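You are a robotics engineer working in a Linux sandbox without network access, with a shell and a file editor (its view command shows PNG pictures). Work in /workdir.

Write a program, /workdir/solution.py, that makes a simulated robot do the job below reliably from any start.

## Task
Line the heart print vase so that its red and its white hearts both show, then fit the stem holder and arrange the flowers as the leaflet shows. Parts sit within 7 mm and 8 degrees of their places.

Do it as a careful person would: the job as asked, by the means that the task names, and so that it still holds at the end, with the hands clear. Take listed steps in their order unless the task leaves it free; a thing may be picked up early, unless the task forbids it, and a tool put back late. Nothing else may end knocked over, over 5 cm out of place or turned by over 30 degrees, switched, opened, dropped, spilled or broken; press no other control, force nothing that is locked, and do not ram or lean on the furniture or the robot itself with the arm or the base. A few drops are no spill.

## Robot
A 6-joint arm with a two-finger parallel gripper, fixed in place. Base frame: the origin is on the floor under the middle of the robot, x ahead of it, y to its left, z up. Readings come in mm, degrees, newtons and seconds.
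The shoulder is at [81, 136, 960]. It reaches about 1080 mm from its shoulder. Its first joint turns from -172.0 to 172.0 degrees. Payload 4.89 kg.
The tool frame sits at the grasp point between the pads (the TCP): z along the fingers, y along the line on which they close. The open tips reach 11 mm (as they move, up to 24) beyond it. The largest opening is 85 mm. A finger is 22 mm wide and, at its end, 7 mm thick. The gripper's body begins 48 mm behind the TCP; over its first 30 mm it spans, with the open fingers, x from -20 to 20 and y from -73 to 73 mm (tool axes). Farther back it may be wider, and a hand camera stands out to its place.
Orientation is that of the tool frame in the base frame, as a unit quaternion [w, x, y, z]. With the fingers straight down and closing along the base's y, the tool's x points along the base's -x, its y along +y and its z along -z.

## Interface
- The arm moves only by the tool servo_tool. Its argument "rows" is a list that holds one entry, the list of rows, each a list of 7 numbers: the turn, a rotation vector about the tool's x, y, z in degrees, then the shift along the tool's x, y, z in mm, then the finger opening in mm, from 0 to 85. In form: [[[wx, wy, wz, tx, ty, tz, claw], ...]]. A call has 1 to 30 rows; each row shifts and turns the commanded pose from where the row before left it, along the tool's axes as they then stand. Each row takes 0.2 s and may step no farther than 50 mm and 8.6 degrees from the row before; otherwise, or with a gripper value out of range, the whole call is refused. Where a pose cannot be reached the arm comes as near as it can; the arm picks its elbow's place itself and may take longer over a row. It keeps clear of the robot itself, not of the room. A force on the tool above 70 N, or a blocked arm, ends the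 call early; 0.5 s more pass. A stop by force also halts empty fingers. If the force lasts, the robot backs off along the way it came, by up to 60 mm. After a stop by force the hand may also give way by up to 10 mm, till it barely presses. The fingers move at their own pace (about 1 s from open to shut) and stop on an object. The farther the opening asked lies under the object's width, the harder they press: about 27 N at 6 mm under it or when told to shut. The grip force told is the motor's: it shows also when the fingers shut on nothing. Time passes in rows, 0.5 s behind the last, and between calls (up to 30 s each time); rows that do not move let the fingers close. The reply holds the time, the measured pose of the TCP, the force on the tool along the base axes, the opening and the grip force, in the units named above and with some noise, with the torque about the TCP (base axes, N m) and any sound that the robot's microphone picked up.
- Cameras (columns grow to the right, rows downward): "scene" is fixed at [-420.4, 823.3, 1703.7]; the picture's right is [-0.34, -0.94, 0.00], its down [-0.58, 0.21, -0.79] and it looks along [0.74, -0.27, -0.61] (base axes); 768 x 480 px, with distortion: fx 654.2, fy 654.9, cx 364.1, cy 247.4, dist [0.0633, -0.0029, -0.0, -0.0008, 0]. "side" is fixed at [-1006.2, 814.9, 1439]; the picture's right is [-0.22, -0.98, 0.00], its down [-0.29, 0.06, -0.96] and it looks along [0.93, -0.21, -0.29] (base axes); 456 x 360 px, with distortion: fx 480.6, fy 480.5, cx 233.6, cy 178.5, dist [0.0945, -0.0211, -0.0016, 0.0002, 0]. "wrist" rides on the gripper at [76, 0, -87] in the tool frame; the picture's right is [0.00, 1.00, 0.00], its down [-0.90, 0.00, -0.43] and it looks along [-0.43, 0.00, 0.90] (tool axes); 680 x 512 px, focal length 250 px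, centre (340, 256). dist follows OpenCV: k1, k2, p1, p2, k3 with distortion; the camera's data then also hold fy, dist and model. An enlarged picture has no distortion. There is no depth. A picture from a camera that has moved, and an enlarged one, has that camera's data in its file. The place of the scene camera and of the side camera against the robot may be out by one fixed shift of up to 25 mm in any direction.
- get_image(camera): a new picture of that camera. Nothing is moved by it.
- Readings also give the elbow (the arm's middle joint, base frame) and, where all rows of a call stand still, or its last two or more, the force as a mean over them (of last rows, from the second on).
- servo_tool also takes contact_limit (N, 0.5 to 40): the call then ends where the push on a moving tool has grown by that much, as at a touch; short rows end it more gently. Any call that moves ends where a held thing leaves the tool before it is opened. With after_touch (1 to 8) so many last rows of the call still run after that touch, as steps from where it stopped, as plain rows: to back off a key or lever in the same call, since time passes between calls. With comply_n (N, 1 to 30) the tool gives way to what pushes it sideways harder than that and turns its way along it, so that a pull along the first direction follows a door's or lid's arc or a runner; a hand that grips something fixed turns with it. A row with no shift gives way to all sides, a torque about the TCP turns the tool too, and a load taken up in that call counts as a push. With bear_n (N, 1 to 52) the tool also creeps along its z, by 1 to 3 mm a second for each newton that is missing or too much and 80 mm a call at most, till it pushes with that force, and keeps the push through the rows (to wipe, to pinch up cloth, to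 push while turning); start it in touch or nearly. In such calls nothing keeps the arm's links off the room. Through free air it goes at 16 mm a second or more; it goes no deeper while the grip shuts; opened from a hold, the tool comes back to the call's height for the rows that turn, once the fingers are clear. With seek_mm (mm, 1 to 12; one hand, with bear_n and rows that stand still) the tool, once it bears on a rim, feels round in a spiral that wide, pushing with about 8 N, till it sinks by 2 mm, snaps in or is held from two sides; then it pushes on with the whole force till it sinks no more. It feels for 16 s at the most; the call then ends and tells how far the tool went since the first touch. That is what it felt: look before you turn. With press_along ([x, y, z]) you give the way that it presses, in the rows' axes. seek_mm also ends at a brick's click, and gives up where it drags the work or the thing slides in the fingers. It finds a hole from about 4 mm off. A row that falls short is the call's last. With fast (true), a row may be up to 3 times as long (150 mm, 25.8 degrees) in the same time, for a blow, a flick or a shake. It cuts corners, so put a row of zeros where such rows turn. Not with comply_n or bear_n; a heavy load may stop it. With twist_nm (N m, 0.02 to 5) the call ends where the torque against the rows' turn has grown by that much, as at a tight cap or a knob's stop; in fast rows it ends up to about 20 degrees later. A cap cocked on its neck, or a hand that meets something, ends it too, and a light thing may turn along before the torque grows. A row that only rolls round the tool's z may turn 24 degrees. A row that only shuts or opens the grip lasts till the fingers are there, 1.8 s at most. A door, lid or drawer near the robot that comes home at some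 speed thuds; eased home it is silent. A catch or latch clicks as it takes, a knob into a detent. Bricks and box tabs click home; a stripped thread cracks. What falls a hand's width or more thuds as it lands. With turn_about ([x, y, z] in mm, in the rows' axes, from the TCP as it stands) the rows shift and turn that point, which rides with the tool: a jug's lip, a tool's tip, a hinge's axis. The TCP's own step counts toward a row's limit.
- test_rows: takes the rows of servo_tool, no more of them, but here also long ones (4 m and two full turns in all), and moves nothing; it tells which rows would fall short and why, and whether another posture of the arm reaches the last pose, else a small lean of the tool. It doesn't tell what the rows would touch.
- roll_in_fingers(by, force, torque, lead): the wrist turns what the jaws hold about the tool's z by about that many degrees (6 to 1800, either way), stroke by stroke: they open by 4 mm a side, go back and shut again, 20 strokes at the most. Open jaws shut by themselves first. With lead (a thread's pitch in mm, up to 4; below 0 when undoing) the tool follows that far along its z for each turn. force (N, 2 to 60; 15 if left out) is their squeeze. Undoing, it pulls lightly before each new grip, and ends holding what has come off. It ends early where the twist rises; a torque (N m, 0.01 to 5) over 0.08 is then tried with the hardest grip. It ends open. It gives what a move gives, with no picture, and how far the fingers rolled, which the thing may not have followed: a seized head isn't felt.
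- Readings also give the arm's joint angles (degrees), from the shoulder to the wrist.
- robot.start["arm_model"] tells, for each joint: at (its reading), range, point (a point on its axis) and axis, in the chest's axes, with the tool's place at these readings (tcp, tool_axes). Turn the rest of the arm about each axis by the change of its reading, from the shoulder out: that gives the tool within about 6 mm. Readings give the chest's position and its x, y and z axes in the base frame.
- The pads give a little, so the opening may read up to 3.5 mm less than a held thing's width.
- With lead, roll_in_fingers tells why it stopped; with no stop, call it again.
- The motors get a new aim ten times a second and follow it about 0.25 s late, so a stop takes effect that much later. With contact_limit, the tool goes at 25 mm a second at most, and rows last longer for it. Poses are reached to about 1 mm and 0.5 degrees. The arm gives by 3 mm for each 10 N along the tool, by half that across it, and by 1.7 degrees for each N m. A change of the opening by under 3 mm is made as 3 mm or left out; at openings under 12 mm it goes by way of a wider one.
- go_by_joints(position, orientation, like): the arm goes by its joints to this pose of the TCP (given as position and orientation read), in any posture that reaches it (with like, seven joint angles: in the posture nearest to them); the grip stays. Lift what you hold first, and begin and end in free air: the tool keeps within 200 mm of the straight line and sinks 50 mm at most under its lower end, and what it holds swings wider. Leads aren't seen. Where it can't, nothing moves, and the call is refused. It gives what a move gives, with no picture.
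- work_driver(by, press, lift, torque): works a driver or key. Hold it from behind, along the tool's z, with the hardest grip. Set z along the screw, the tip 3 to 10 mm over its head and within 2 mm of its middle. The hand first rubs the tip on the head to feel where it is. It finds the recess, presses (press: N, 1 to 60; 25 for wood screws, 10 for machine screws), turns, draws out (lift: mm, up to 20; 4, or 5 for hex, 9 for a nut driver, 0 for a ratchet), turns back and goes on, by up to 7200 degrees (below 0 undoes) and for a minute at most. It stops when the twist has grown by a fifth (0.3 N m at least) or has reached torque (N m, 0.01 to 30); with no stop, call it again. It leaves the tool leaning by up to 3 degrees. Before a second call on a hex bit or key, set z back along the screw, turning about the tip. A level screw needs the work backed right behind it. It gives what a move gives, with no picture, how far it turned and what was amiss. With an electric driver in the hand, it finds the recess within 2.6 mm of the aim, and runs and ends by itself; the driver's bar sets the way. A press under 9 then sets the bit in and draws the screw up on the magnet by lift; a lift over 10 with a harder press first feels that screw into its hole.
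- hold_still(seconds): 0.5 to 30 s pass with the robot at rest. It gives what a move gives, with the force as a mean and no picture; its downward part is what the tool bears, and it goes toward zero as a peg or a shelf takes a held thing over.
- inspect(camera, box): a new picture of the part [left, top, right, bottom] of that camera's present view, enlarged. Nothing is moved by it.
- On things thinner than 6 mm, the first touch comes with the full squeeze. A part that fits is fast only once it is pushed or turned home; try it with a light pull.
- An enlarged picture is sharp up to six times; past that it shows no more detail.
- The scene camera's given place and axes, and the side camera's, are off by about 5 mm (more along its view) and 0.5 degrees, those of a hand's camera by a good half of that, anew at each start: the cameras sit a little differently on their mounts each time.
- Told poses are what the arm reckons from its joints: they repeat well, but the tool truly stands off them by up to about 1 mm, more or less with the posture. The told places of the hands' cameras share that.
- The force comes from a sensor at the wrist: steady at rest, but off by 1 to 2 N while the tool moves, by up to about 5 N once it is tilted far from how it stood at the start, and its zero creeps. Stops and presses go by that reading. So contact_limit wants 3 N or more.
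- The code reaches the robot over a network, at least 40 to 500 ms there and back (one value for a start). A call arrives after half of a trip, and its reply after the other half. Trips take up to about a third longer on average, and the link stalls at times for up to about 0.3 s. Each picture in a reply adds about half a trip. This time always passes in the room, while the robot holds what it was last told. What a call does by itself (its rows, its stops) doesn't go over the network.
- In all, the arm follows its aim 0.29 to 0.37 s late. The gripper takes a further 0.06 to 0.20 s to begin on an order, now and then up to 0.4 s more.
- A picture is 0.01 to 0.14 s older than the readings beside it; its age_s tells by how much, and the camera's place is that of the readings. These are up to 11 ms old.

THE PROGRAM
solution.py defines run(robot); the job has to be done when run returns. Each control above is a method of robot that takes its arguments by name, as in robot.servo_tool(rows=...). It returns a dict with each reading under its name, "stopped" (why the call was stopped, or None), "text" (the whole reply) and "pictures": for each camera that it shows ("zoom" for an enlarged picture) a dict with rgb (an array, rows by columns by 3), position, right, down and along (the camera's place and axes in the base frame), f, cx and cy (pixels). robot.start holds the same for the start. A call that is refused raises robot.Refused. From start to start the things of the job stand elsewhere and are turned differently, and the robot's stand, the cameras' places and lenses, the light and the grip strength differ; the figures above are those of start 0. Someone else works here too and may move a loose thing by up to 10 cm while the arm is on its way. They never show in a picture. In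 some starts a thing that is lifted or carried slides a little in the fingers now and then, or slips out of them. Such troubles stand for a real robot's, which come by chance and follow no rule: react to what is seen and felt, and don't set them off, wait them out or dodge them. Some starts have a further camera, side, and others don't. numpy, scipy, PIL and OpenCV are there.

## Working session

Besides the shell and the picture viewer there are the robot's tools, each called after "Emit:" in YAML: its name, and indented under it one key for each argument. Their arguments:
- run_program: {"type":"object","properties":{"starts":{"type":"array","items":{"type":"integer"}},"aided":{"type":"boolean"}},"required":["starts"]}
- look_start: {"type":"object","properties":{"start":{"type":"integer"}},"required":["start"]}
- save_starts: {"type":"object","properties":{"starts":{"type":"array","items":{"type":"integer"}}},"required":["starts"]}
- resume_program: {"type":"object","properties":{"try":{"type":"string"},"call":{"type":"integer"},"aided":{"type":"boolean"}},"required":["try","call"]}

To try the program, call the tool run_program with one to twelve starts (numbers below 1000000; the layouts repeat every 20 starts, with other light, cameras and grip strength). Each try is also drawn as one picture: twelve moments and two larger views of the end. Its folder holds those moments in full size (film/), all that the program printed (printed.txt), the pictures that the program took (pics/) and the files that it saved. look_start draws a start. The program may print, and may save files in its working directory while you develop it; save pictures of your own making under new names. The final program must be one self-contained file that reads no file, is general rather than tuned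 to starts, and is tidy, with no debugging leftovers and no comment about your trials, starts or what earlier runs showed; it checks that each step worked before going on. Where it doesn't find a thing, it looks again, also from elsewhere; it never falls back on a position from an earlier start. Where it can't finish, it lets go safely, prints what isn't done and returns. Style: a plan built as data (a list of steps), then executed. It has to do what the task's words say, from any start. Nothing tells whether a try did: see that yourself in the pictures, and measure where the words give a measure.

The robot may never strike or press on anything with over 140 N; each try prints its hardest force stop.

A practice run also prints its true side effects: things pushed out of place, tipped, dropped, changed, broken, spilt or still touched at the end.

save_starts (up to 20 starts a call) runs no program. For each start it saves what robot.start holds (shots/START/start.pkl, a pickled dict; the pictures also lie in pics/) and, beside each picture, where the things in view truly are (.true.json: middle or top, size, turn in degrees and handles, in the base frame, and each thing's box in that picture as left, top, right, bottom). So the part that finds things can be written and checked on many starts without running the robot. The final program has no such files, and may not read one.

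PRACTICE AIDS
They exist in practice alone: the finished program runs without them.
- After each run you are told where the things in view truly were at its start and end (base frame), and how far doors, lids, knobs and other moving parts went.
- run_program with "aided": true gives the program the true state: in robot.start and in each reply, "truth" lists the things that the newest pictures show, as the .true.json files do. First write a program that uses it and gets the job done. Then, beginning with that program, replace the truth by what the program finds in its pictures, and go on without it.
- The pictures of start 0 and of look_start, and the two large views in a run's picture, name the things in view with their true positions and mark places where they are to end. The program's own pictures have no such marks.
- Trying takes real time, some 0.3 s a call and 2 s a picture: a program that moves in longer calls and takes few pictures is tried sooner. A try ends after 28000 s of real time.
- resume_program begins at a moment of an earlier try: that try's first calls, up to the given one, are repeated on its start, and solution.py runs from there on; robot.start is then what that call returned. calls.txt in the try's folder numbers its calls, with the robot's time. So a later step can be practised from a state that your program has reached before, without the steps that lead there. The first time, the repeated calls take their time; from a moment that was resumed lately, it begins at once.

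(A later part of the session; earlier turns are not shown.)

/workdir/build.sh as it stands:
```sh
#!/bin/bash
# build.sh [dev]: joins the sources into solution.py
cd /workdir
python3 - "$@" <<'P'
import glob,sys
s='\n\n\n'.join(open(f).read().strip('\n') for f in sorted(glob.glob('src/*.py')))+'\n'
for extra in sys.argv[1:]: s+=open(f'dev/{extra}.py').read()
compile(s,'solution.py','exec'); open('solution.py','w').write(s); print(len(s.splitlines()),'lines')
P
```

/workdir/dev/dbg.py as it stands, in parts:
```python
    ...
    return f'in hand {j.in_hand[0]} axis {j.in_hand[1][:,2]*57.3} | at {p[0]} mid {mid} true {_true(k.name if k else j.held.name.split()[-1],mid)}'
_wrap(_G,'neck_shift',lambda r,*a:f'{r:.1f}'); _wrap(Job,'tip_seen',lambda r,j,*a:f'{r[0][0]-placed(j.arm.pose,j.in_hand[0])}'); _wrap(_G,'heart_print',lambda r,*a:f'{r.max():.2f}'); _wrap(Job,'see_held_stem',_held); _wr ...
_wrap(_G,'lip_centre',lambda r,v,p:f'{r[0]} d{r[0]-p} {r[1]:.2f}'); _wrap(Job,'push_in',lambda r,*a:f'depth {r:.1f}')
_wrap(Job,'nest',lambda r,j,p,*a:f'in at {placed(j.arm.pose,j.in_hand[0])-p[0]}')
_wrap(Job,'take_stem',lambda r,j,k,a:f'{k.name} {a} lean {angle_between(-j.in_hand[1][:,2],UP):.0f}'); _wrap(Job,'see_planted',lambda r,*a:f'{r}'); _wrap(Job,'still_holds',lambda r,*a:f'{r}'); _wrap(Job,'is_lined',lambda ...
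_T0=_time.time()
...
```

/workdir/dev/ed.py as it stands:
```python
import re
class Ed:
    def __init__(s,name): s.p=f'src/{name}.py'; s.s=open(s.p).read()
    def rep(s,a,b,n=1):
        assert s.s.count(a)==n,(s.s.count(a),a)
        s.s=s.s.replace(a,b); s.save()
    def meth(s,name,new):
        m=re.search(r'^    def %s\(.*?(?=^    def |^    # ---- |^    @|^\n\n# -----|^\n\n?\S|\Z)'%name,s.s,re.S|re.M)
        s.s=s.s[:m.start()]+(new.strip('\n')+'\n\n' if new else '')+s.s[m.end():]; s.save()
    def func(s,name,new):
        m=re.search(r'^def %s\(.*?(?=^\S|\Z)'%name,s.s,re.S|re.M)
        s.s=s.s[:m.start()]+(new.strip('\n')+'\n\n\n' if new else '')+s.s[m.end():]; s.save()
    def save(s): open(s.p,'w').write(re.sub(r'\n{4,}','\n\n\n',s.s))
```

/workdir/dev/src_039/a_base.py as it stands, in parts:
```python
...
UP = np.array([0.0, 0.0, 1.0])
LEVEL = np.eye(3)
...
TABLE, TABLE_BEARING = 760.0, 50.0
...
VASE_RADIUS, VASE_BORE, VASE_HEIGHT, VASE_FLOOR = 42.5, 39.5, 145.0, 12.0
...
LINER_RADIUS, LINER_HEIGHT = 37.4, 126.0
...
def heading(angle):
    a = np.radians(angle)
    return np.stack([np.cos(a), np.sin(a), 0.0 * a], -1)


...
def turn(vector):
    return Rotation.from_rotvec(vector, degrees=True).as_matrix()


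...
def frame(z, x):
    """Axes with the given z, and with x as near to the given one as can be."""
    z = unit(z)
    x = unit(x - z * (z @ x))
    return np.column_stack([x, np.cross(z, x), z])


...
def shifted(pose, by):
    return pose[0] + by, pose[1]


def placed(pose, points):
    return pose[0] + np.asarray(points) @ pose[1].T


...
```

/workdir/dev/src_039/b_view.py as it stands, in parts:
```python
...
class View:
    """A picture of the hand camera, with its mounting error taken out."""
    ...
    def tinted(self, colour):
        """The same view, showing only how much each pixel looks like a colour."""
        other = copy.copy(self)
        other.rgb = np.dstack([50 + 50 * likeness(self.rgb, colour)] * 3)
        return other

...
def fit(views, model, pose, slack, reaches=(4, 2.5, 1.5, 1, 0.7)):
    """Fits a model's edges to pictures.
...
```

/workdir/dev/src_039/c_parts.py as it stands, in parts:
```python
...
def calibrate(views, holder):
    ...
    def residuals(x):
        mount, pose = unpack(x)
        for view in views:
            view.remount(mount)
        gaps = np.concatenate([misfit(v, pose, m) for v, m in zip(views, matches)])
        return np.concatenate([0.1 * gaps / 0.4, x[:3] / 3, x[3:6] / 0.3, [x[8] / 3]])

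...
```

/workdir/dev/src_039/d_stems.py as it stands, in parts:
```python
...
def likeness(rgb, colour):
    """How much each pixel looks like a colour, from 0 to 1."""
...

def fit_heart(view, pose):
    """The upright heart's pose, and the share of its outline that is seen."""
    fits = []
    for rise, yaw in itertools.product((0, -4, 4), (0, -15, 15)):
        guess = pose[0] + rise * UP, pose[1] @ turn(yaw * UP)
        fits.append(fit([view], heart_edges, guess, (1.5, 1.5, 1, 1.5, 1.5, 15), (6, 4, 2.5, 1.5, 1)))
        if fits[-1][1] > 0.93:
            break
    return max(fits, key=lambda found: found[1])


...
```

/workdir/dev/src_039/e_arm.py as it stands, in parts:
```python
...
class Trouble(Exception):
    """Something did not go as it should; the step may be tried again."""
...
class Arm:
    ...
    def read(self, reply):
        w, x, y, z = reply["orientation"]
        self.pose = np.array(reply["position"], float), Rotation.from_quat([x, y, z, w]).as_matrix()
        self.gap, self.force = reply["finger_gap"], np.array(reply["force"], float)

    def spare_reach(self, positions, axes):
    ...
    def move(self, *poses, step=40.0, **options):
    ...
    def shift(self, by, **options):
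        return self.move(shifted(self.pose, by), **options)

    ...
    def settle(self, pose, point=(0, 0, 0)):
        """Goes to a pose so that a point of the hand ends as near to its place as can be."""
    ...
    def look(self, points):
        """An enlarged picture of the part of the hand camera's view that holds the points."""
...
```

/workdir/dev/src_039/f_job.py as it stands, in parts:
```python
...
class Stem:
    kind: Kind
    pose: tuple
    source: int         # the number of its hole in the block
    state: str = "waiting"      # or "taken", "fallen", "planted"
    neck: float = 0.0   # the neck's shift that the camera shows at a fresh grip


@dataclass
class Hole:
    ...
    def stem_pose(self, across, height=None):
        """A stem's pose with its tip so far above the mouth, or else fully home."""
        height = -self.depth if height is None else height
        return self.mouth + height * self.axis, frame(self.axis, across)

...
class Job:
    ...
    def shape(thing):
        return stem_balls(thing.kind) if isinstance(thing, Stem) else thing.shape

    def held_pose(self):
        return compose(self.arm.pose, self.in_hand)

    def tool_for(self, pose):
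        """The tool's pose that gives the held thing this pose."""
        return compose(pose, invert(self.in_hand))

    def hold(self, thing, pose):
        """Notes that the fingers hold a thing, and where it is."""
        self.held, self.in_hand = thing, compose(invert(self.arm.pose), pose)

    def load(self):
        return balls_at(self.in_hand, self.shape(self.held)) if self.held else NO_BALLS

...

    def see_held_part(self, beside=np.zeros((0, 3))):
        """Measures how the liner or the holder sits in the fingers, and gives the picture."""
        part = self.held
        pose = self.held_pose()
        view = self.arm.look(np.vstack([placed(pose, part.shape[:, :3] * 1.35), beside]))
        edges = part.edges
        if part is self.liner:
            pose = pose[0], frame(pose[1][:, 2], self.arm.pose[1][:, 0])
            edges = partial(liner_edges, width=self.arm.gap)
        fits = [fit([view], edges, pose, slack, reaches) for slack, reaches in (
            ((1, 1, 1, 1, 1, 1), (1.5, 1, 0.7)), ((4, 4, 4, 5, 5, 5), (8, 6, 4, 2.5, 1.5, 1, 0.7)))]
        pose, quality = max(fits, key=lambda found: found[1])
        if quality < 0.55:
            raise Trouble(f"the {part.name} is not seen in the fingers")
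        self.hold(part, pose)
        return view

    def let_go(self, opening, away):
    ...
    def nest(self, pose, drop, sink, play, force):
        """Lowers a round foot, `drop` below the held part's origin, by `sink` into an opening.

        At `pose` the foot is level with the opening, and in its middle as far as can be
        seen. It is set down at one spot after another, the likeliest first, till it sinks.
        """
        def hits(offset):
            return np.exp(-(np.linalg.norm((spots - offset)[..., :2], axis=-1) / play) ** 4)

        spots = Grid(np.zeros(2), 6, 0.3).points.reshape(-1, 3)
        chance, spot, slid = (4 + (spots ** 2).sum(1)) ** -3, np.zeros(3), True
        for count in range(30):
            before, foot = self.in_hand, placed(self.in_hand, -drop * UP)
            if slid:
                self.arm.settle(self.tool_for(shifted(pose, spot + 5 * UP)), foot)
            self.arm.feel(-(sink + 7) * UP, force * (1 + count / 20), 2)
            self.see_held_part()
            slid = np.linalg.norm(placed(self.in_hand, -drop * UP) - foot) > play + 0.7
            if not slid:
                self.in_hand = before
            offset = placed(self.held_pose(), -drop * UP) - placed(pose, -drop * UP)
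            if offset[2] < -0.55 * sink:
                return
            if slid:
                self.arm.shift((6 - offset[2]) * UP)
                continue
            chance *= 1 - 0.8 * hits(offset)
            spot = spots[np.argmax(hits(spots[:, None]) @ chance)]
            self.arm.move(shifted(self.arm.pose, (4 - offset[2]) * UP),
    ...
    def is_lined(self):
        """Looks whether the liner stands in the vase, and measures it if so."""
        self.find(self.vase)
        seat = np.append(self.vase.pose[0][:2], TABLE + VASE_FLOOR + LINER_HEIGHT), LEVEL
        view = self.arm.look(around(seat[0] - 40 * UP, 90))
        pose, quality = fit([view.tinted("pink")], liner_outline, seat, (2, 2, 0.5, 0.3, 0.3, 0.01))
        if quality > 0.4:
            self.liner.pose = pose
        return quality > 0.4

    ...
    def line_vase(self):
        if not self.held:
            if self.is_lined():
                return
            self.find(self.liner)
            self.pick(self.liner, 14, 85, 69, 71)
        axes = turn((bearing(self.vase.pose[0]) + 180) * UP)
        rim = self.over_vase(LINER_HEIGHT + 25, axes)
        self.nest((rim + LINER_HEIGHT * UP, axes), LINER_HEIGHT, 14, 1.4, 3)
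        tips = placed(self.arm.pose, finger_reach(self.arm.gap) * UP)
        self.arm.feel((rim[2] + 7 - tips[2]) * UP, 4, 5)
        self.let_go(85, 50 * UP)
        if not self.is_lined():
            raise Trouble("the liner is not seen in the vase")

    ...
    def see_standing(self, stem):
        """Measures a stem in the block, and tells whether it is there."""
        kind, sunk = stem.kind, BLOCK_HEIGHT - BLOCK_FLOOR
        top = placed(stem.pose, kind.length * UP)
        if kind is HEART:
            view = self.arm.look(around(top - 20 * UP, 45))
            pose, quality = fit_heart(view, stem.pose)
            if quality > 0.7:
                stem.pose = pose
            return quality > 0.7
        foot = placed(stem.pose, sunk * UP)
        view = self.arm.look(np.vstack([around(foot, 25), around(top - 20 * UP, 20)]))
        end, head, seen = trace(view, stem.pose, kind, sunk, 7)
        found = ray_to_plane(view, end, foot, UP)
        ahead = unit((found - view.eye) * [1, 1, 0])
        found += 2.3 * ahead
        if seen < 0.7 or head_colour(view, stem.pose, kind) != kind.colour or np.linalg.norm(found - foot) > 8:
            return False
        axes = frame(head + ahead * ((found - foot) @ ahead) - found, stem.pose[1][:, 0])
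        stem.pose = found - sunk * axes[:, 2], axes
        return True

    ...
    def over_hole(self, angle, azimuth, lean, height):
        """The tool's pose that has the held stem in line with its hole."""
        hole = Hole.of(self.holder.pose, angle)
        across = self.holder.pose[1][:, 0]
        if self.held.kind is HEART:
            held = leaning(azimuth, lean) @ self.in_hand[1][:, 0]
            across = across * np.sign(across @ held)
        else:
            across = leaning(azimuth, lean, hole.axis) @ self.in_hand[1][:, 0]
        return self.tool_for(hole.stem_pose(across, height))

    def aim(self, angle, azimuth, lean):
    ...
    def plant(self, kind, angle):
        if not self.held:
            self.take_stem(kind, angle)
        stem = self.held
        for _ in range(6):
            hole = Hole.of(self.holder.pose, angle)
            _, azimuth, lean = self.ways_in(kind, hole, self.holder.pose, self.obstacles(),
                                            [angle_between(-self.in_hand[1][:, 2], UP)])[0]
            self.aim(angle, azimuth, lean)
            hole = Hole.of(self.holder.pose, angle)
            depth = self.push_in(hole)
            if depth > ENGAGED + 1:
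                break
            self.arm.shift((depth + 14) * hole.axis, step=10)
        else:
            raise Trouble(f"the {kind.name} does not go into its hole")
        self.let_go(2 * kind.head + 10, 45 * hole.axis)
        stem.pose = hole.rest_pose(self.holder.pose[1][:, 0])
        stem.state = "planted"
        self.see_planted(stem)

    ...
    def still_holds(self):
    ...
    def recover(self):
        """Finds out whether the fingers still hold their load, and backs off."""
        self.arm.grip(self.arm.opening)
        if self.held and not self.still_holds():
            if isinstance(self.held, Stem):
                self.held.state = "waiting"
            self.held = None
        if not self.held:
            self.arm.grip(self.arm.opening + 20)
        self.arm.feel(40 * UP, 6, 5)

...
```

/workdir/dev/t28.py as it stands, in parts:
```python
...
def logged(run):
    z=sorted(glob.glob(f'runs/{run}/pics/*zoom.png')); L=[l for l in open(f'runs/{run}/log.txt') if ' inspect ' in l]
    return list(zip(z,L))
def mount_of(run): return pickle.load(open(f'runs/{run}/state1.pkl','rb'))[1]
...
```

```bash
cd /workdir && cat > dev/e5.py <<'P'
import sys; sys.path.insert(0,'dev')
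from ed import Ed
b=Ed('b_view')
b.meth('tinted','''
    def only(self, colour):
        """The same view, dark but for what looks like a colour."""
        other = copy.copy(self)
        other.rgb = self.rgb * likeness(self.rgb, colour)[..., None]
        return other
''')
Ed('c_parts').rep('[x[8] / 3]','[x[8] / 0.3]')
d=Ed('d_stems')
d.func('fit_heart','''
def fit_heart(view, pose, rises):
    """The upright heart's pose, and the share of its outline that is seen."""
    fits = []
    for rise, yaw in itertools.product(rises, (0, -15, 15)):
        guess = pose[0] + rise * UP, pose[1] @ turn(yaw * UP)
        fits.append(fit([view], heart_edges, guess, (1.5, 1.5, 0.4, 1.5, 1.5, 15), (6, 4, 2.5, 1.5, 1)))
        if fits[-1][1] > 0.93:
            break
    return max(fits, key=lambda found: found[1])
''')
e=Ed('e_arm')
e.rep('''        self.gap, self.force = reply["finger_gap"], np.array(reply["force"], float)
''','''        self.gap, self.squeezing = reply["finger_gap"], reply["finger_force"] > 0.7
''')
f=Ed('f_job')
f.rep('view.tinted("pink")','view.only("pink")')
f.rep('fit_heart(view, stem.pose)','fit_heart(view, stem.pose, (0, -4, 4) if stem.state == "planted" else (0,))')
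f.meth('see_held_part','''
    def see_held_part(self, beside=np.zeros((0, 3))):
        """Measures how the liner or the holder sits in the fingers, and gives the picture."""
        part, pose = self.held, self.held_pose()
        view = self.arm.look(np.vstack([placed(pose, part.shape[:, :3] * 1.35), beside]))
        edges, plain, starts = part.edges, view, [pose]
        if part is self.liner:
            pose = pose[0], frame(pose[1][:, 2], self.arm.pose[1][:, 0])
            edges, plain, starts = partial(liner_edges, width=self.arm.gap), view.only("pink"), []
        starts.append(fit([plain], edges, pose, (4, 4, 4, 5, 5, 5), (8, 6, 4, 2.5, 1.5))[0])
        pose, quality = max((fit([view], edges, start, np.ones(6), (1.3, 0.9, 0.7)) for start in starts),
                            key=lambda found: found[1])
        if quality < 0.55:
            raise Trouble(f"the {part.name} is not seen in the fingers")
        self.hold(part, pose)
        return view
''')
f.rep('''        chance, spot, slid = (4 + (spots ** 2).sum(1)) ** -3, np.zeros(3), True
''','''        chance, spot = (4 + (spots ** 2).sum(1)) ** -3, np.zeros(3)
''')
f.rep('''            if slid:
                self.arm.settle(self.tool_for(shifted(pose, spot + 5 * UP)), foot)
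''','''            self.arm.settle(self.tool_for(shifted(pose, spot + 5 * UP)), foot)
''')
f.rep('''            if not slid:
                self.in_hand = before
''','''            if not slid and self.held is self.holder:   # its firm grip is steadier than the pictures
                self.in_hand = before
''')
f.rep('''            if slid:
                self.arm.shift((6 - offset[2]) * UP)
                continue
            chance *= 1 - 0.8 * hits(offset)
            spot = spots[np.argmax(hits(spots[:, None]) @ chance)]
            self.arm.move(shifted(self.arm.pose, (4 - offset[2]) * UP),
                          shifted(self.arm.pose, spot + 4 * UP - offset))
''','''            self.arm.shift((5 - offset[2]) * UP)
            if not slid:
                chance *= 1 - 0.8 * hits(offset)
                spot = spots[np.argmax(hits(spots[:, None]) @ chance)]
''')
f.rep('''        self.nest((rim + LINER_HEIGHT * UP, axes), LINER_HEIGHT, 14, 1.4, 3)
''','''        near_side = 0.7 * axes[:, 0]    # a touch swings the liner's foot away from the robot
        self.nest((rim + near_side + LINER_HEIGHT * UP, axes), LINER_HEIGHT, 14, 1.4, 3)
''')
f.meth('still_holds','')
f.rep('if self.held and not self.still_holds():','if self.held and not self.arm.squeezing:')
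f.rep('''    neck: float = 0.0   # the neck's shift that the camera shows at a fresh grip
''','''    neck: float = 0.0   # the neck's shift that the camera shows at a fresh grip
    misses: int = 0
''')
f.rep('''        return self.tool_for(hole.stem_pose(across, height))
''','''        search = 2.2 * heading(137.0 * self.held.misses) * (self.held.misses > 2)
        return self.tool_for(shifted(hole.stem_pose(across, height), search))
''')
f.rep('''            self.arm.shift((depth + 14) * hole.axis, step=10)
''','''            stem.misses += 1
            if stem.misses > 1 and abs(depth) < 8:      # the touch shows where the tip is
                stem.neck -= depth
            self.arm.shift((depth + 14) * hole.axis, step=10)
''')
P
python3 dev/e5.py && sed -i "s/ _wrap(Job,'still_holds',lambda r,\*a:f'{r}');//" dev/dbg.py && grep -n "\.force" src/*.py; ./build.sh dbg && sed -n 1,40p dev/t28.py
```

```text
1659 lines
import sys; sys.path.insert(0,'dev')
from ld import *
src(globals())
def logged(run):
    z=sorted(glob.glob(f'runs/{run}/pics/*zoom.png')); L=[l for l in open(f'runs/{run}/log.txt') if ' inspect ' in l]
    return list(zip(z,L))
def mount_of(run): return pickle.load(open(f'runs/{run}/state1.pkl','rb'))[1]
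if __name__=='__main__':
    run,*calls=sys.argv[1:]
    print(*[f for f,l in logged(run) if l.split()[0] in calls])
```

```bash
cd /workdir && cat > dev/t36.py <<'P'
import sys; sys.path.insert(0,"dev")
from t28 import *
import re
np.set_printoptions(precision=1,suppress=True)
V=lambda s:np.array(re.split('[ ,]+',s.strip()),float)
def tinted(v):
    o=copy.copy(v); o.rgb=np.dstack([50+50*likeness(v.rgb,'pink')]*3); return o
for s in range(61,73):
    run=f'039_start{s}'; m=mount_of(run); L=open(f'runs/{run}/log.txt').read()
    P=[(f,l) for f,l in logged(run) if 'look<is_lined' in l][:2]
    rim=V(re.search(r'lip_centre \[(.*?)\]',L).group(1)); seat=np.append(rim[:2],TABLE+VASE_FLOOR+LINER_HEIGHT),LEVEL
    out=[]
    for f,l in P:
        v=View(load(f),m,None)
        for w in (tinted(v),v.only('pink')):
            p,q=fit([w],liner_outline,seat,(2,2,.5,.3,.3,.01)); out.append(f'{q:.2f} {(p[0]-seat[0])[:2]}')
    print(s,*out)
P
python3 dev/t36.py
```

```text
61 0.19 [0.1 0.7] 0.20 [-0.3  0.7] 0.90 [-0.6  0.9] 0.80 [-0.9  0.5]
62 0.19 [0.9 0. ] 0.23 [ 1.4 -0.4] 0.86 [-1.3  1.1] 0.88 [-1.4  1. ]
63 0.31 [-0.1  0.5] 0.31 [-0.4  0.2] 0.76 [-1.1 -0. ] 0.83 [-1.1 -0. ]
64 0.21 [0.7 1.7] 0.23 [0.7 2. ] 0.79 [ 1.5 -0.4] 0.78 [ 1.3 -0.5]
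65 0.16 [-1.9  0.2] 0.20 [-1.9  0.5] 0.90 [-0.7  1. ] 0.76 [-1.   0.7]
66 0.21 [0.9 0.9] 0.23 [0.3 1.1] 0.78 [ 1.2 -0.8] 0.83 [ 1. -1.]
67 0.20 [-0.  -0.6] 0.22 [ 0.  -0.3] 0.20 [-1.2  0. ] 0.29 [-0.2 -0.6]
68 0.32 [0.5 0.9] 0.35 [1.5 1. ] 0.78 [-0.7  0.3] 0.81 [-1.   0.1]
69 0.16 [-1.  1.] 0.18 [-1.1  0.8] 0.77 [ 1.4 -0.4] 0.82 [ 1.4 -0.4]
70 0.22 [ 0.9 -0.9] 0.20 [ 1.  -0.2] 0.84 [-1.3 -1.6] 0.83 [-1.4 -1.7]
71 0.20 [-1.4  0.8] 0.26 [-1.7  1.1] 0.85 [0.2 0.8] 0.87 [0.2 0.7]
72 0.25 [ 0.2 -1. ] 0.26 [ 0.3 -0.7] 0.82 [-0.2 -0.3] 0.84 [-0.3 -0.4]
```

```bash
cd /workdir && sed -i 's/        if quality > 0.4:/        if quality > 0.53:/; s/        return quality > 0.4$/        return quality > 0.53/' src/f_job.py && grep -n "0.53" src/f_job.py && ./build.sh dbg && df -h . | tail -1
```

```text
360:        if quality > 0.53:
362:        return quality > 0.53
1659 lines
/dev/vda        252G  3.2G   78G   4% /
```

Emit:
run_program:
  starts: [62,66,67,73,74,75,76,77,78,79,80,81]

```text
start 62: the program ran to its end; ended at 424 s after 270 calls; force stops 0; side effects: none; picture: runs/040_start62/film.png
truly, at the start (base frame, mm): heart print vase middle [485.0, 709.0, 833.0], turned 29.0 degrees; pink card liner middle [396.0, 821.0, 831.0], turned -42.0 degrees; stem holder middle [325.0, 742.0, 796.0], turned -42.0 degrees; heart pick middle [707.0, 539.0, 864.0], turned -48.0 degrees; red rose middle [655.0, 595.0, 847.0], turned -48.0 degrees; white rosebud middle [564.0, 511.0, 831.0], turned -48.0 degrees; red rose middle [756.0, 484.0, 847.0], turned -48.0 degrees; pink rosebud middle [613.0, 457.0, 831.0], turned -48.0 degrees; red rose middle [609.0, 554.0, 848.0], turned -48.0 degrees; white rosebud middle [663.0, 401.0, 831.0],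 turned -48.0 degrees; red rose middle [709.0, 441.0, 848.0], turned -48.0 degrees; pink rosebud middle [658.0, 497.0, 831.0], turned -48.0 degrees
truly, at the end (base frame, mm): heart print vase middle [485.0, 709.0, 833.0], turned 29.0 degrees; pink card liner middle [485.0, 710.0, 836.0], turned -46.0 degrees; stem holder middle [486.0, 709.0, 903.0], turned -33.0 degrees; heart pick middle [483.0, 709.0, 994.0], turned -33.0 degrees; red rose middle [449.0, 733.0, 960.0], turned -63.0 degrees; white rosebud middle [523.0, 717.0, 944.0], turned 46.0 degrees; red rose middle [464.0, 672.0, 960.0], turned 22.0 degrees; pink rosebud middle [479.0, 747.0, 944.0], turned -90.0 degrees; red rose middle [509.0, 747.0, 960.0], turned -16.0 degrees; white rosebud middle [449.0, 701.0, 944.0], turned -58.0 degrees; red rose middle [522.0, 684.0, 960.0], turned 13.0 degrees; pink rosebud middle [493.0, 672.0, 944.0], turned 37.0 degrees
truly, parts that move: butterfly box flap turns from 0 (shut) to 95 (open) degrees: -0 at the start, -0 to -0 on the way, -0 at the end; easel strut turns from 0 (shut) to 45 (open) degrees: 45.2 at the start, 45.2 to 45.2 on the way, 45.2 at the end
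All done.

start 66: the program ran to its end; ended at 473 s after 266 calls; force stops 0; side effects: none; picture: runs/040_start66/film.png
truly, at the start (base frame, mm): heart print vase middle [537.0, 662.0, 833.0], turned 27.0 degrees; pink card liner middle [401.0, 841.0, 831.0], turned -33.0 degrees; stem holder middle [343.0, 752.0, 796.0], turned -33.0 degrees; heart pick middle [699.0, 535.0, 864.0], turned -44.0 degrees; red rose middle [643.0, 588.0, 847.0], turned -44.0 degrees; white rosebud middle [558.0, 498.0, 831.0], turned -44.0 degrees; red rose middle [751.0, 483.0, 847.0], turned -44.0 degrees; pink rosebud middle [610.0, 447.0, 831.0], turned -44.0 degrees; red rose middle [600.0, 544.0, 848.0], turned -44.0 degrees; white rosebud middle [664.0, 395.0, 831.0], turned -44.0 degrees; red rose middle [707.0, 438.0, 848.0], turned -44.0 degrees; pink rosebud middle [653.0, 490.0, 831.0], turned -44.0 degrees
truly, at the end (base frame, mm): heart print vase middle [537.0, 662.0, 833.0], turned 27.0 degrees; pink card liner middle [537.0, 662.0, 836.0], turned -44.0 degrees; stem holder middle [537.0, 663.0, 903.0], turned -38.0 degrees; heart pick middle [537.0, 666.0, 994.0], turned -38.0 degrees; red rose middle [502.0, 690.0, 960.0], turned -136.0 degrees; white rosebud middle [575.0, 666.0, 944.0], turned 47.0 degrees; red rose middle [510.0, 629.0, 960.0], turned 24.0 degrees; pink rosebud middle [534.0, 701.0, 944.0], turned -99.0 degrees; red rose middle [564.0, 697.0, 960.0], turned -45.0 degrees; white rosebud middle [499.0, 658.0, 944.0], turned -47.0 degrees; red rose middle [571.0, 635.0, 960.0], turned 9.0 degrees; pink rosebud middle [540.0, 625.0, 944.0], turned 36.0 degrees
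truly, parts that move: butterfly box flap turns from 0 (shut) to 95 (open) degrees: -0 at the start, -0 to -0 on the way, -0 at the end
All done.

start 67: the program ran to its end; ended at 467 s after 312 calls; force stops 0; side effects: none; picture: runs/040_start67/film.png
truly, at the start (base frame, mm): heart print vase middle [528.0, 685.0, 833.0], turned 50.0 degrees; pink card liner middle [401.0, 814.0, 831.0], turned -48.0 degrees; stem holder middle [322.0, 743.0, 796.0], turned -48.0 degrees; heart pick middle [695.0, 521.0, 864.0], turned -57.0 degrees; red rose middle [652.0, 585.0, 847.0], turned -57.0 degrees; white rosebud middle [549.0, 516.0, 831.0], turned -57.0 degrees; red rose middle [734.0, 459.0, 847.0], turned -57.0 degrees; pink rosebud middle [589.0, 454.0, 830.0], turned -57.0 degrees; red rose middle [601.0, 552.0, 848.0], turned -57.0 degrees; white rosebud middle [630.0, 392.0, 830.0], turned -57.0 degrees; red rose middle [681.0, 425.0, 848.0], turned -57.0 degrees; pink rosebud middle [640.0, 488.0, 831.0], turned -57.0 degrees
truly, at the end (base frame, mm): heart print vase middle [529.0, 685.0, 833.0], turned 50.0 degrees; pink card liner middle [529.0, 685.0, 836.0], turned -72.0 degrees; stem holder middle [529.0, 685.0, 903.0], turned -37.0 degrees; heart pick middle [531.0, 686.0, 994.0], turned -37.0 degrees; red rose middle [501.0, 651.0, 960.0], turned -110.0 degrees; white rosebud middle [491.0, 679.0, 944.0], turned -50.0 degrees; red rose middle [493.0, 710.0, 960.0], turned -74.0 degrees; pink rosebud middle [525.0, 723.0, 944.0], turned -105.0 degrees; red rose middle [563.0, 658.0, 960.0], turned -7.0 degrees; white rosebud middle [567.0, 689.0, 944.0], turned 52.0 degrees; red rose middle [555.0, 720.0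, 960.0], turned -44.0 degrees; pink rosebud middle [533.0, 647.0, 944.0], turned -95.0 degrees
truly, parts that move: butterfly box flap turns from 0 (shut) to 95 (open) degrees: -0 at the start, -0 to -0 on the way, -0 at the end
Trying to line the vase with the pink liner: the pink liner is not where it was.
Trying to put a white rosebud in the hole at 45 degrees: it slipped out of the fingers.
All done.

start 73: the program ran to its end; ended at 484 s after 288 calls; force stops 0; side effects: none; picture: runs/040_start73/film.png
truly, at the start (base frame, mm): heart print vase middle [494.0, 669.0, 833.0], turned 51.0 degrees; pink card liner middle [360.0, 860.0, 831.0], turned -43.0 degrees; stem holder middle [287.0, 783.0, 796.0], turned -43.0 degrees; heart pick middle [694.0, 543.0, 864.0], turned -48.0 degrees; red rose middle [642.0, 599.0, 847.0], turned -48.0 degrees; white rosebud middle [551.0, 515.0, 831.0], turned -48.0 degrees; red rose middle [743.0, 488.0, 847.0], turned -48.0 degrees; pink rosebud middle [600.0, 461.0, 831.0], turned -48.0 degrees; red rose middle [597.0, 558.0, 848.0], turned -48.0 degrees; white rosebud middle [651.0, 405.0, 831.0], turned -48.0 degrees; red rose middle [696.0, 445.0, 848.0], turned -48.0 degrees; pink rosebud middle [646.0, 501.0, 831.0], turned -48.0 degrees; stem block middle [647.0, 502.0, 780.0], turned -48.0 degrees
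truly, at the end (base frame, mm): heart print vase middle [494.0, 669.0, 833.0], turned 51.0 degrees; pink card liner middle [494.0, 669.0, 836.0], turned -48.0 degrees; stem holder middle [493.0, 669.0, 903.0], turned -36.0 degrees; heart pick middle [491.0, 668.0, 994.0], turned -36.0 degrees; red rose middle [457.0, 694.0, 960.0], turned -114.0 degrees; white rosebud middle [531.0, 674.0, 944.0], turned 42.0 degrees; red rose middle [469.0, 632.0, 960.0], turned 38.0 degrees; pink rosebud middle [487.0, 707.0, 944.0], turned -106.0 degrees; red rose middle [519.0, 705.0, 960.0], turned -22.0 degrees; white rosebud middle [456.0, 663.0, 944.0], turned -58.0 degrees; red rose middle [528.0, 642.0, 960.0], turned 8.0 degrees; pink rosebud middle [498.0, 631.0, 944.0], turned 26.0 degrees
truly, parts that move: butterfly box flap turns from 0 (shut) to 95 (open) degrees: -0 at the start, -0 to -0 on the way, -0 at the end
All done.

start 74: the program ran to its end; ended at 81 s after 55 calls; force stops 0; side effects: none; picture: runs/040_start74/film.png
truly, at the start (base frame, mm): heart print vase middle [498.0, 699.0, 833.0], turned 32.0 degrees; pink card liner middle [396.0, 812.0, 831.0], turned -45.0 degrees; stem holder middle [321.0, 737.0, 796.0], turned -45.0 degrees; heart pick middle [708.0, 536.0, 864.0], turned -50.0 degrees; red rose middle [659.0, 594.0, 847.0], turned -50.0 degrees; white rosebud middle [564.0, 514.0, 831.0], turned -50.0 degrees; red rose middle [755.0, 478.0, 847.0], turned -50.0 degrees; pink rosebud middle [611.0, 457.0, 831.0], turned -50.0 degrees; red rose middle [612.0, 555.0, 848.0], turned -50.0 degrees; white rosebud middle [659.0, 400.0, 831.0], turned -50.0 degrees; red rose middle [706.0, 438.0, 848.0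], turned -50.0 degrees; pink rosebud middle [658.0, 496.0, 831.0], turned -50.0 degrees
truly, at the end (base frame, mm): heart print vase middle [498.0, 699.0, 833.0], turned 32.0 degrees; pink card liner middle [395.0, 811.0, 831.0], turned -47.0 degrees; stem holder middle [321.0, 737.0, 796.0], turned -45.0 degrees; heart pick middle [708.0, 536.0, 864.0], turned -50.0 degrees; red rose middle [659.0, 594.0, 847.0], turned -50.0 degrees; white rosebud middle [564.0, 514.0, 831.0], turned -50.0 degrees; red rose middle [755.0, 478.0, 847.0], turned -50.0 degrees; pink rosebud middle [611.0, 457.0, 831.0], turned -50.0 degrees; red rose middle [612.0, 555.0, 848.0], turned -50.0 degrees; white rosebud middle [659.0, 400.0, 831.0], turned -50.0 degrees; red rose middle [706.0, 438.0, 848.0], turned -50.0 degrees; pink rosebud middle [658.0, 496.0, 831.0], turned -50.0 degrees; white card liner middle [308.0, 899.0, 831.0], turned -45.0 degrees; red card liner middle [232.0, 823.0, 831.0], turned -45.0 degrees; liner board middle [314.0, 817.0, 764.0], turned -45.0 degrees; teaspoon middle [604.0, 951.0, 767.0], turned 47.0 degrees
Trying to line the vase with the pink liner: the pink liner is not seen in the fingers.
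Trying to line the vase with the pink liner: the pink liner is not seen in the fingers.
Trying to line the vase with the pink liner: the pink liner is not seen in the fingers.
Trying to line the vase with the pink liner: the pink liner is not seen in the fingers.
Trying to line the vase with the pink liner: the pink liner is not seen in the fingers.
Trying to line the vase with the pink liner: the pink liner is not seen in the fingers.
Not done: line the vase with the pink liner; fit the stem holder; put the heart pick in the middle hole; square the heart with the holes; put a white rosebud in the hole at 45 degrees; put a white rosebud in the hole at 225 degrees; put a pink rosebud in the hole at 135 degrees; put a pink rosebud in the hole at 315 degrees; put a red rose in the hole at 90 degrees; put a red rose in the hole at 0 degrees; put a red rose in the hole at 180 degrees; put a red rose in the hole at 270 degrees; take the hand clear

start 75: the program ran to its end; ended at 422 s after 292 calls; force stops 0; side effects: none; picture: runs/040_start75/film.png
truly, at the start (base frame, mm): heart print vase middle [528.0, 676.0, 833.0], turned 13.0 degrees; pink card liner middle [404.0, 817.0, 831.0], turned -41.0 degrees; stem holder middle [335.0, 737.0, 796.0], turned -41.0 degrees; heart pick middle [683.0, 544.0, 864.0], turned -44.0 degrees; red rose middle [628.0, 596.0, 847.0], turned -44.0 degrees; white rosebud middle [543.0, 506.0, 831.0], turned -44.0 degrees; red rose middle [736.0, 492.0, 847.0], turned -44.0 degrees; pink rosebud middle [596.0, 455.0, 831.0], turned -44.0 degrees; red rose middle [585.0, 552.0, 848.0], turned -44.0 degrees; white rosebud middle [650.0, 403.0, 831.0], turned -44.0 degrees; red rose middle [692.0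, 446.0, 848.0], turned -44.0 degrees; pink rosebud middle [638.0, 499.0, 831.0], turned -44.0 degrees; stem block middle [639.0, 499.0, 780.0], turned -44.0 degrees
truly, at the end (base frame, mm): heart print vase middle [528.0, 676.0, 833.0], turned 13.0 degrees; pink card liner middle [528.0, 676.0, 836.0], turned -53.0 degrees; stem holder middle [529.0, 675.0, 903.0], turned -38.0 degrees; heart pick middle [530.0, 673.0, 994.0], turned -38.0 degrees; red rose middle [494.0, 701.0, 960.0], turned -128.0 degrees; white rosebud middle [567.0, 679.0, 944.0], turned 45.0 degrees; red rose middle [503.0, 640.0, 960.0], turned 35.0 degrees; pink rosebud middle [523.0, 713.0, 944.0], turned -99.0 degrees; red rose middle [555.0, 710.0, 960.0], turned -47.0 degrees; white rosebud middle [491.0, 670.0, 944.0], turned -51.0 degrees; red rose middle [562.0, 647.0, 960.0], turned 7.0 degrees; pink rosebud middle [533.0, 637.0, 944.0], turned 34.0 degrees
truly, parts that move: butterfly box flap turns from 0 (shut) to 95 (open) degrees: -0 at the start, -0 to -0 on the way, -0 at the end
All done.

start 76: the program ran to its end; ended at 380 s after 265 calls; force stops 0; side effects: none; picture: runs/040_start76/film.png
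truly, at the start (base frame, mm): heart print vase middle [503.0, 707.0, 833.0], turned 46.0 degrees; pink card liner middle [414.0, 843.0, 831.0], turned -39.0 degrees; stem holder middle [347.0, 761.0, 796.0], turned -39.0 degrees; heart pick middle [689.0, 534.0, 864.0], turned -41.0 degrees; red rose middle [631.0, 584.0, 847.0], turned -41.0 degrees; white rosebud middle [550.0, 489.0, 831.0], turned -41.0 degrees; red rose middle [744.0, 485.0, 847.0], turned -41.0 degrees; pink rosebud middle [605.0, 441.0, 831.0], turned -41.0 degrees; red rose middle [591.0, 538.0, 848.0], turned -41.0 degrees; white rosebud middle [662.0, 391.0, 831.0], turned -41.0 degrees; red rose middle [702.0, 437.0, 848.0], turned -41.0 degrees; pink rosebud middle [646.0, 487.0, 831.0], turned -41.0 degrees
truly, at the end (base frame, mm): heart print vase middle [503.0, 707.0, 833.0], turned 46.0 degrees; pink card liner middle [504.0, 706.0, 836.0], turned -37.0 degrees; stem holder middle [504.0, 707.0, 903.0], turned -35.0 degrees; heart pick middle [503.0, 709.0, 994.0], turned -35.0 degrees; red rose middle [467.0, 730.0, 960.0], turned -84.0 degrees; white rosebud middle [542.0, 714.0, 944.0], turned 44.0 degrees; red rose middle [478.0, 672.0, 960.0], turned -68.0 degrees; pink rosebud middle [498.0, 745.0, 944.0], turned -96.0 degrees; red rose middle [529.0, 743.0, 960.0], turned -27.0 degrees; white rosebud middle [467.0, 699.0, 944.0], turned -55.0 degrees; red rose middle [539.0, 681.0, 960.0], turned 19.0 degrees; pink rosebud middle [510.0, 669.0, 944.0], turned 27.0 degrees
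truly, parts that move: butterfly box flap turns from 0 (shut) to 95 (open) degrees: -0 at the start, -0 to -0 on the way, -0 at the end
All done.

start 77: the program ran to its end; ended at 492 s after 270 calls; force stops 0; side effects: none; picture: runs/040_start77/film.png
truly, at the start (base frame, mm): heart print vase middle [478.0, 689.0, 833.0], turned 24.0 degrees; pink card liner middle [377.0, 841.0, 831.0], turned -58.0 degrees; stem holder middle [287.0, 785.0, 796.0], turned -58.0 degrees; heart pick middle [699.0, 545.0, 864.0], turned -50.0 degrees; red rose middle [649.0, 602.0, 847.0], turned -50.0 degrees; white rosebud middle [555.0, 522.0, 831.0], turned -50.0 degrees; red rose middle [745.0, 487.0, 847.0], turned -50.0 degrees; pink rosebud middle [602.0, 465.0, 830.0], turned -50.0 degrees; red rose middle [602.0, 564.0, 848.0], turned -50.0 degrees; white rosebud middle [650.0, 408.0, 830.0], turned -50.0 degrees; red rose middle [697.0, 447.0, 848.0], turned -50.0 degrees; pink rosebud middle [649.0, 505.0, 831.0], turned -50.0 degrees
truly, at the end (base frame, mm): heart print vase middle [478.0, 689.0, 833.0], turned 23.0 degrees; pink card liner middle [479.0, 689.0, 835.0], turned -58.0 degrees; stem holder middle [479.0, 689.0, 903.0], turned -35.0 degrees; heart pick middle [476.0, 690.0, 994.0], turned -35.0 degrees; red rose middle [442.0, 713.0, 960.0], turned -81.0 degrees; white rosebud middle [517.0, 694.0, 944.0], turned 53.0 degrees; red rose middle [455.0, 653.0, 960.0], turned 14.0 degrees; pink rosebud middle [471.0, 727.0, 944.0], turned -117.0 degrees; red rose middle [504.0, 725.0, 960.0], turned -58.0 degrees; white rosebud middle [441.0, 684.0, 944.0], turned -44.0 degrees; red rose middle [514.0, 663.0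, 960.0], turned 8.0 degrees; pink rosebud middle [487.0, 652.0, 944.0], turned 24.0 degrees
truly, parts that move: butterfly box flap turns from 0 (shut) to 95 (open) degrees: -0 at the start, -0 to -0 on the way, -0 at the end
All done.

start 78: the program ran to its end; ended at 368 s after 276 calls; force stops 0; side effects: none; picture: runs/040_start78/film.png
truly, at the start (base frame, mm): heart print vase middle [520.0, 639.0, 833.0], turned 44.0 degrees; pink card liner middle [402.0, 822.0, 831.0], turned -41.0 degrees; stem holder middle [333.0, 742.0, 796.0], turned -41.0 degrees; heart pick middle [693.0, 559.0, 864.0], turned -45.0 degrees; red rose middle [638.0, 611.0, 847.0], turned -45.0 degrees; white rosebud middle [552.0, 522.0, 831.0], turned -45.0 degrees; red rose middle [745.0, 506.0, 847.0], turned -44.0 degrees; pink rosebud middle [604.0, 471.0, 831.0], turned -45.0 degrees; red rose middle [595.0, 568.0, 848.0], turned -45.0 degrees; white rosebud middle [658.0, 419.0, 831.0], turned -45.0 degrees; red rose middle [700.0, 461.0, 848.0], turned -45.0 degrees; pink rosebud middle [647.0, 514.0, 831.0], turned -45.0 degrees
truly, at the end (base frame, mm): heart print vase middle [520.0, 639.0, 833.0], turned 44.0 degrees; pink card liner middle [520.0, 638.0, 835.0], turned -52.0 degrees; stem holder middle [521.0, 638.0, 903.0], turned -39.0 degrees; heart pick middle [521.0, 636.0, 994.0], turned -39.0 degrees; red rose middle [486.0, 665.0, 960.0], turned -118.0 degrees; white rosebud middle [559.0, 641.0, 944.0], turned 52.0 degrees; red rose middle [492.0, 605.0, 960.0], turned -78.0 degrees; pink rosebud middle [516.0, 676.0, 944.0], turned -112.0 degrees; red rose middle [548.0, 672.0, 960.0], turned -93.0 degrees;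 white rosebud middle [483.0, 634.0, 944.0], turned -49.0 degrees; red rose middle [553.0, 609.0, 960.0], turned 20.0 degrees; pink rosebud middle [524.0, 600.0, 944.0], turned 29.0 degrees
truly, parts that move: butterfly box flap turns from 0 (shut) to 95 (open) degrees: -0 at the start, -0 to -0 on the way, -0 at the end
All done.

start 79: the program ran to its end; ended at 409 s after 266 calls; force stops 0; side effects: none; picture: runs/040_start79/film.png
truly, at the start (base frame, mm): heart print vase middle [503.0, 702.0, 833.0], turned 71.0 degrees; pink card liner middle [422.0, 839.0, 831.0], turned -44.0 degrees; stem holder middle [349.0, 762.0, 796.0], turned -44.0 degrees; heart pick middle [680.0, 538.0, 864.0], turned -42.0 degrees; red rose middle [622.0, 588.0, 847.0], turned -42.0 degrees; white rosebud middle [541.0, 494.0, 831.0], turned -42.0 degrees; red rose middle [735.0, 488.0, 847.0], turned -42.0 degrees; pink rosebud middle [596.0, 446.0, 831.0], turned -42.0 degrees; red rose middle [582.0, 542.0, 848.0], turned -42.0 degrees; white rosebud middle [652.0, 396.0, 831.0], turned -42.0 degrees; red rose middle [693.0, 441.0, 848.0], turned -42.0 degrees; pink rosebud middle [636.0, 491.0, 831.0], turned -42.0 degrees
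truly, at the end (base frame, mm): heart print vase middle [503.0, 702.0, 833.0], turned 71.0 degrees; pink card liner middle [503.0, 702.0, 836.0], turned -45.0 degrees; stem holder middle [503.0, 701.0, 903.0], turned -37.0 degrees; heart pick middle [500.0, 701.0, 994.0], turned -37.0 degrees; red rose middle [467.0, 726.0, 960.0], turned -92.0 degrees; white rosebud middle [540.0, 707.0, 944.0], turned 47.0 degrees; red rose middle [477.0, 665.0, 960.0], turned 38.0 degrees; pink rosebud middle [496.0, 739.0, 944.0], turned -97.0 degrees; red rose middle [529.0, 736.0, 960.0], turned -22.0 degrees; white rosebud middle [465.0, 695.0, 944.0], turned -59.0 degrees; red rose middle [538.0, 675.0, 960.0], turned 16.0 degrees; pink rosebud middle [507.0, 663.0, 944.0], turned 22.0 degrees
truly, parts that move: butterfly box flap turns from 0 (shut) to 95 (open) degrees: -0 at the start, -0 to -0 on the way, -0 at the end
All done.

start 80: the program ran to its end; ended at 369 s after 274 calls; force stops 0; side effects: none; picture: runs/040_start80/film.png
truly, at the start (base frame, mm): heart print vase middle [543.0, 657.0, 833.0], turned 38.0 degrees; pink card liner middle [411.0, 837.0, 831.0], turned -41.0 degrees; stem holder middle [341.0, 757.0, 796.0], turned -41.0 degrees; heart pick middle [683.0, 542.0, 864.0], turned -40.0 degrees; red rose middle [624.0, 590.0, 847.0], turned -40.0 degrees; white rosebud middle [545.0, 494.0, 831.0], turned -40.0 degrees; red rose middle [740.0, 494.0, 847.0], turned -40.0 degrees; pink rosebud middle [602.0, 447.0, 831.0], turned -40.0 degrees; red rose middle [585.0, 543.0, 848.0], turned -40.0 degrees; white rosebud middle [660.0, 399.0, 831.0], turned -40.0 degrees; red rose middle [699.0, 446.0, 848.0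], turned -40.0 degrees; pink rosebud middle [641.0, 494.0, 831.0], turned -40.0 degrees
truly, at the end (base frame, mm): heart print vase middle [543.0, 657.0, 833.0], turned 38.0 degrees; pink card liner middle [543.0, 657.0, 835.0], turned -39.0 degrees; stem holder middle [543.0, 656.0, 903.0], turned -39.0 degrees; heart pick middle [540.0, 656.0, 994.0], turned -39.0 degrees; red rose middle [508.0, 682.0, 960.0], turned -142.0 degrees; white rosebud middle [581.0, 659.0, 944.0], turned 47.0 degrees; red rose middle [516.0, 621.0, 960.0], turned 33.0 degrees; pink rosebud middle [540.0, 694.0, 944.0], turned -99.0 degrees; red rose middle [570.0, 690.0, 960.0], turned -42.0 degrees; white rosebud middle [505.0, 651.0, 944.0], turned -62.0 degrees; red rose middle [577.0, 628.0, 960.0], turned 10.0 degrees; pink rosebud middle [547.0, 618.0, 944.0], turned 20.0 degrees
truly, parts that move: butterfly box flap turns from 0 (shut) to 95 (open) degrees: -0 at the start, -0 to -0 on the way, -0 at the end
All done.

start 81: the program ran to its end; ended at 356 s after 263 calls; force stops 0; side effects: none; picture: runs/040_start81/film.png
truly, at the start (base frame, mm): heart print vase middle [535.0, 692.0, 833.0], turned 30.0 degrees; pink card liner middle [404.0, 818.0, 831.0], turned -45.0 degrees; stem holder middle [329.0, 743.0, 796.0], turned -45.0 degrees; heart pick middle [709.0, 531.0, 864.0], turned -60.0 degrees; red rose middle [670.0, 597.0, 848.0], turned -60.0 degrees; white rosebud middle [563.0, 532.0, 831.0], turned -60.0 degrees; red rose middle [745.0, 466.0, 848.0], turned -60.0 degrees; pink rosebud middle [601.0, 470.0, 831.0], turned -60.0 degrees; red rose middle [617.0, 566.0, 848.0], turned -60.0 degrees; white rosebud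 middle [638.0, 405.0, 831.0], turned -60.0 degrees; red rose middle [691.0, 435.0, 848.0], turned -60.0 degrees; pink rosebud middle [653.0, 500.0, 831.0], turned -60.0 degrees
truly, at the end (base frame, mm): heart print vase middle [535.0, 692.0, 833.0], turned 30.0 degrees; pink card liner middle [534.0, 692.0, 836.0], turned -48.0 degrees; stem holder middle [535.0, 691.0, 903.0], turned -38.0 degrees; heart pick middle [536.0, 689.0, 994.0], turned -38.0 degrees; red rose middle [509.0, 656.0, 960.0], turned -20.0 degrees; white rosebud middle [497.0, 686.0, 944.0], turned -62.0 degrees; red rose middle [500.0, 717.0, 960.0], turned -82.0 degrees; pink rosebud middle [532.0, 729.0, 944.0], turned -107.0 degrees; red rose middle [571.0, 666.0, 960.0], turned -23.0 degrees; white rosebud middle [573.0, 694.0, 944.0], turned 48.0 degrees; red rose middle [562.0, 726.0, 960.0], turned -41.0 degrees; pink rosebud middle [538.0, 653.0, 944.0], turned -99.0 degrees
truly, parts that move: butterfly box flap turns from 0 (shut) to 95 (open) degrees: -0 at the start, -0 to -0 on the way, -0 at the end; easel strut turns from 0 (shut) to 45 (open) degrees: 45.2 at the start, 45.2 to 45.2 on the way, 45.2 at the end
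All done.
```

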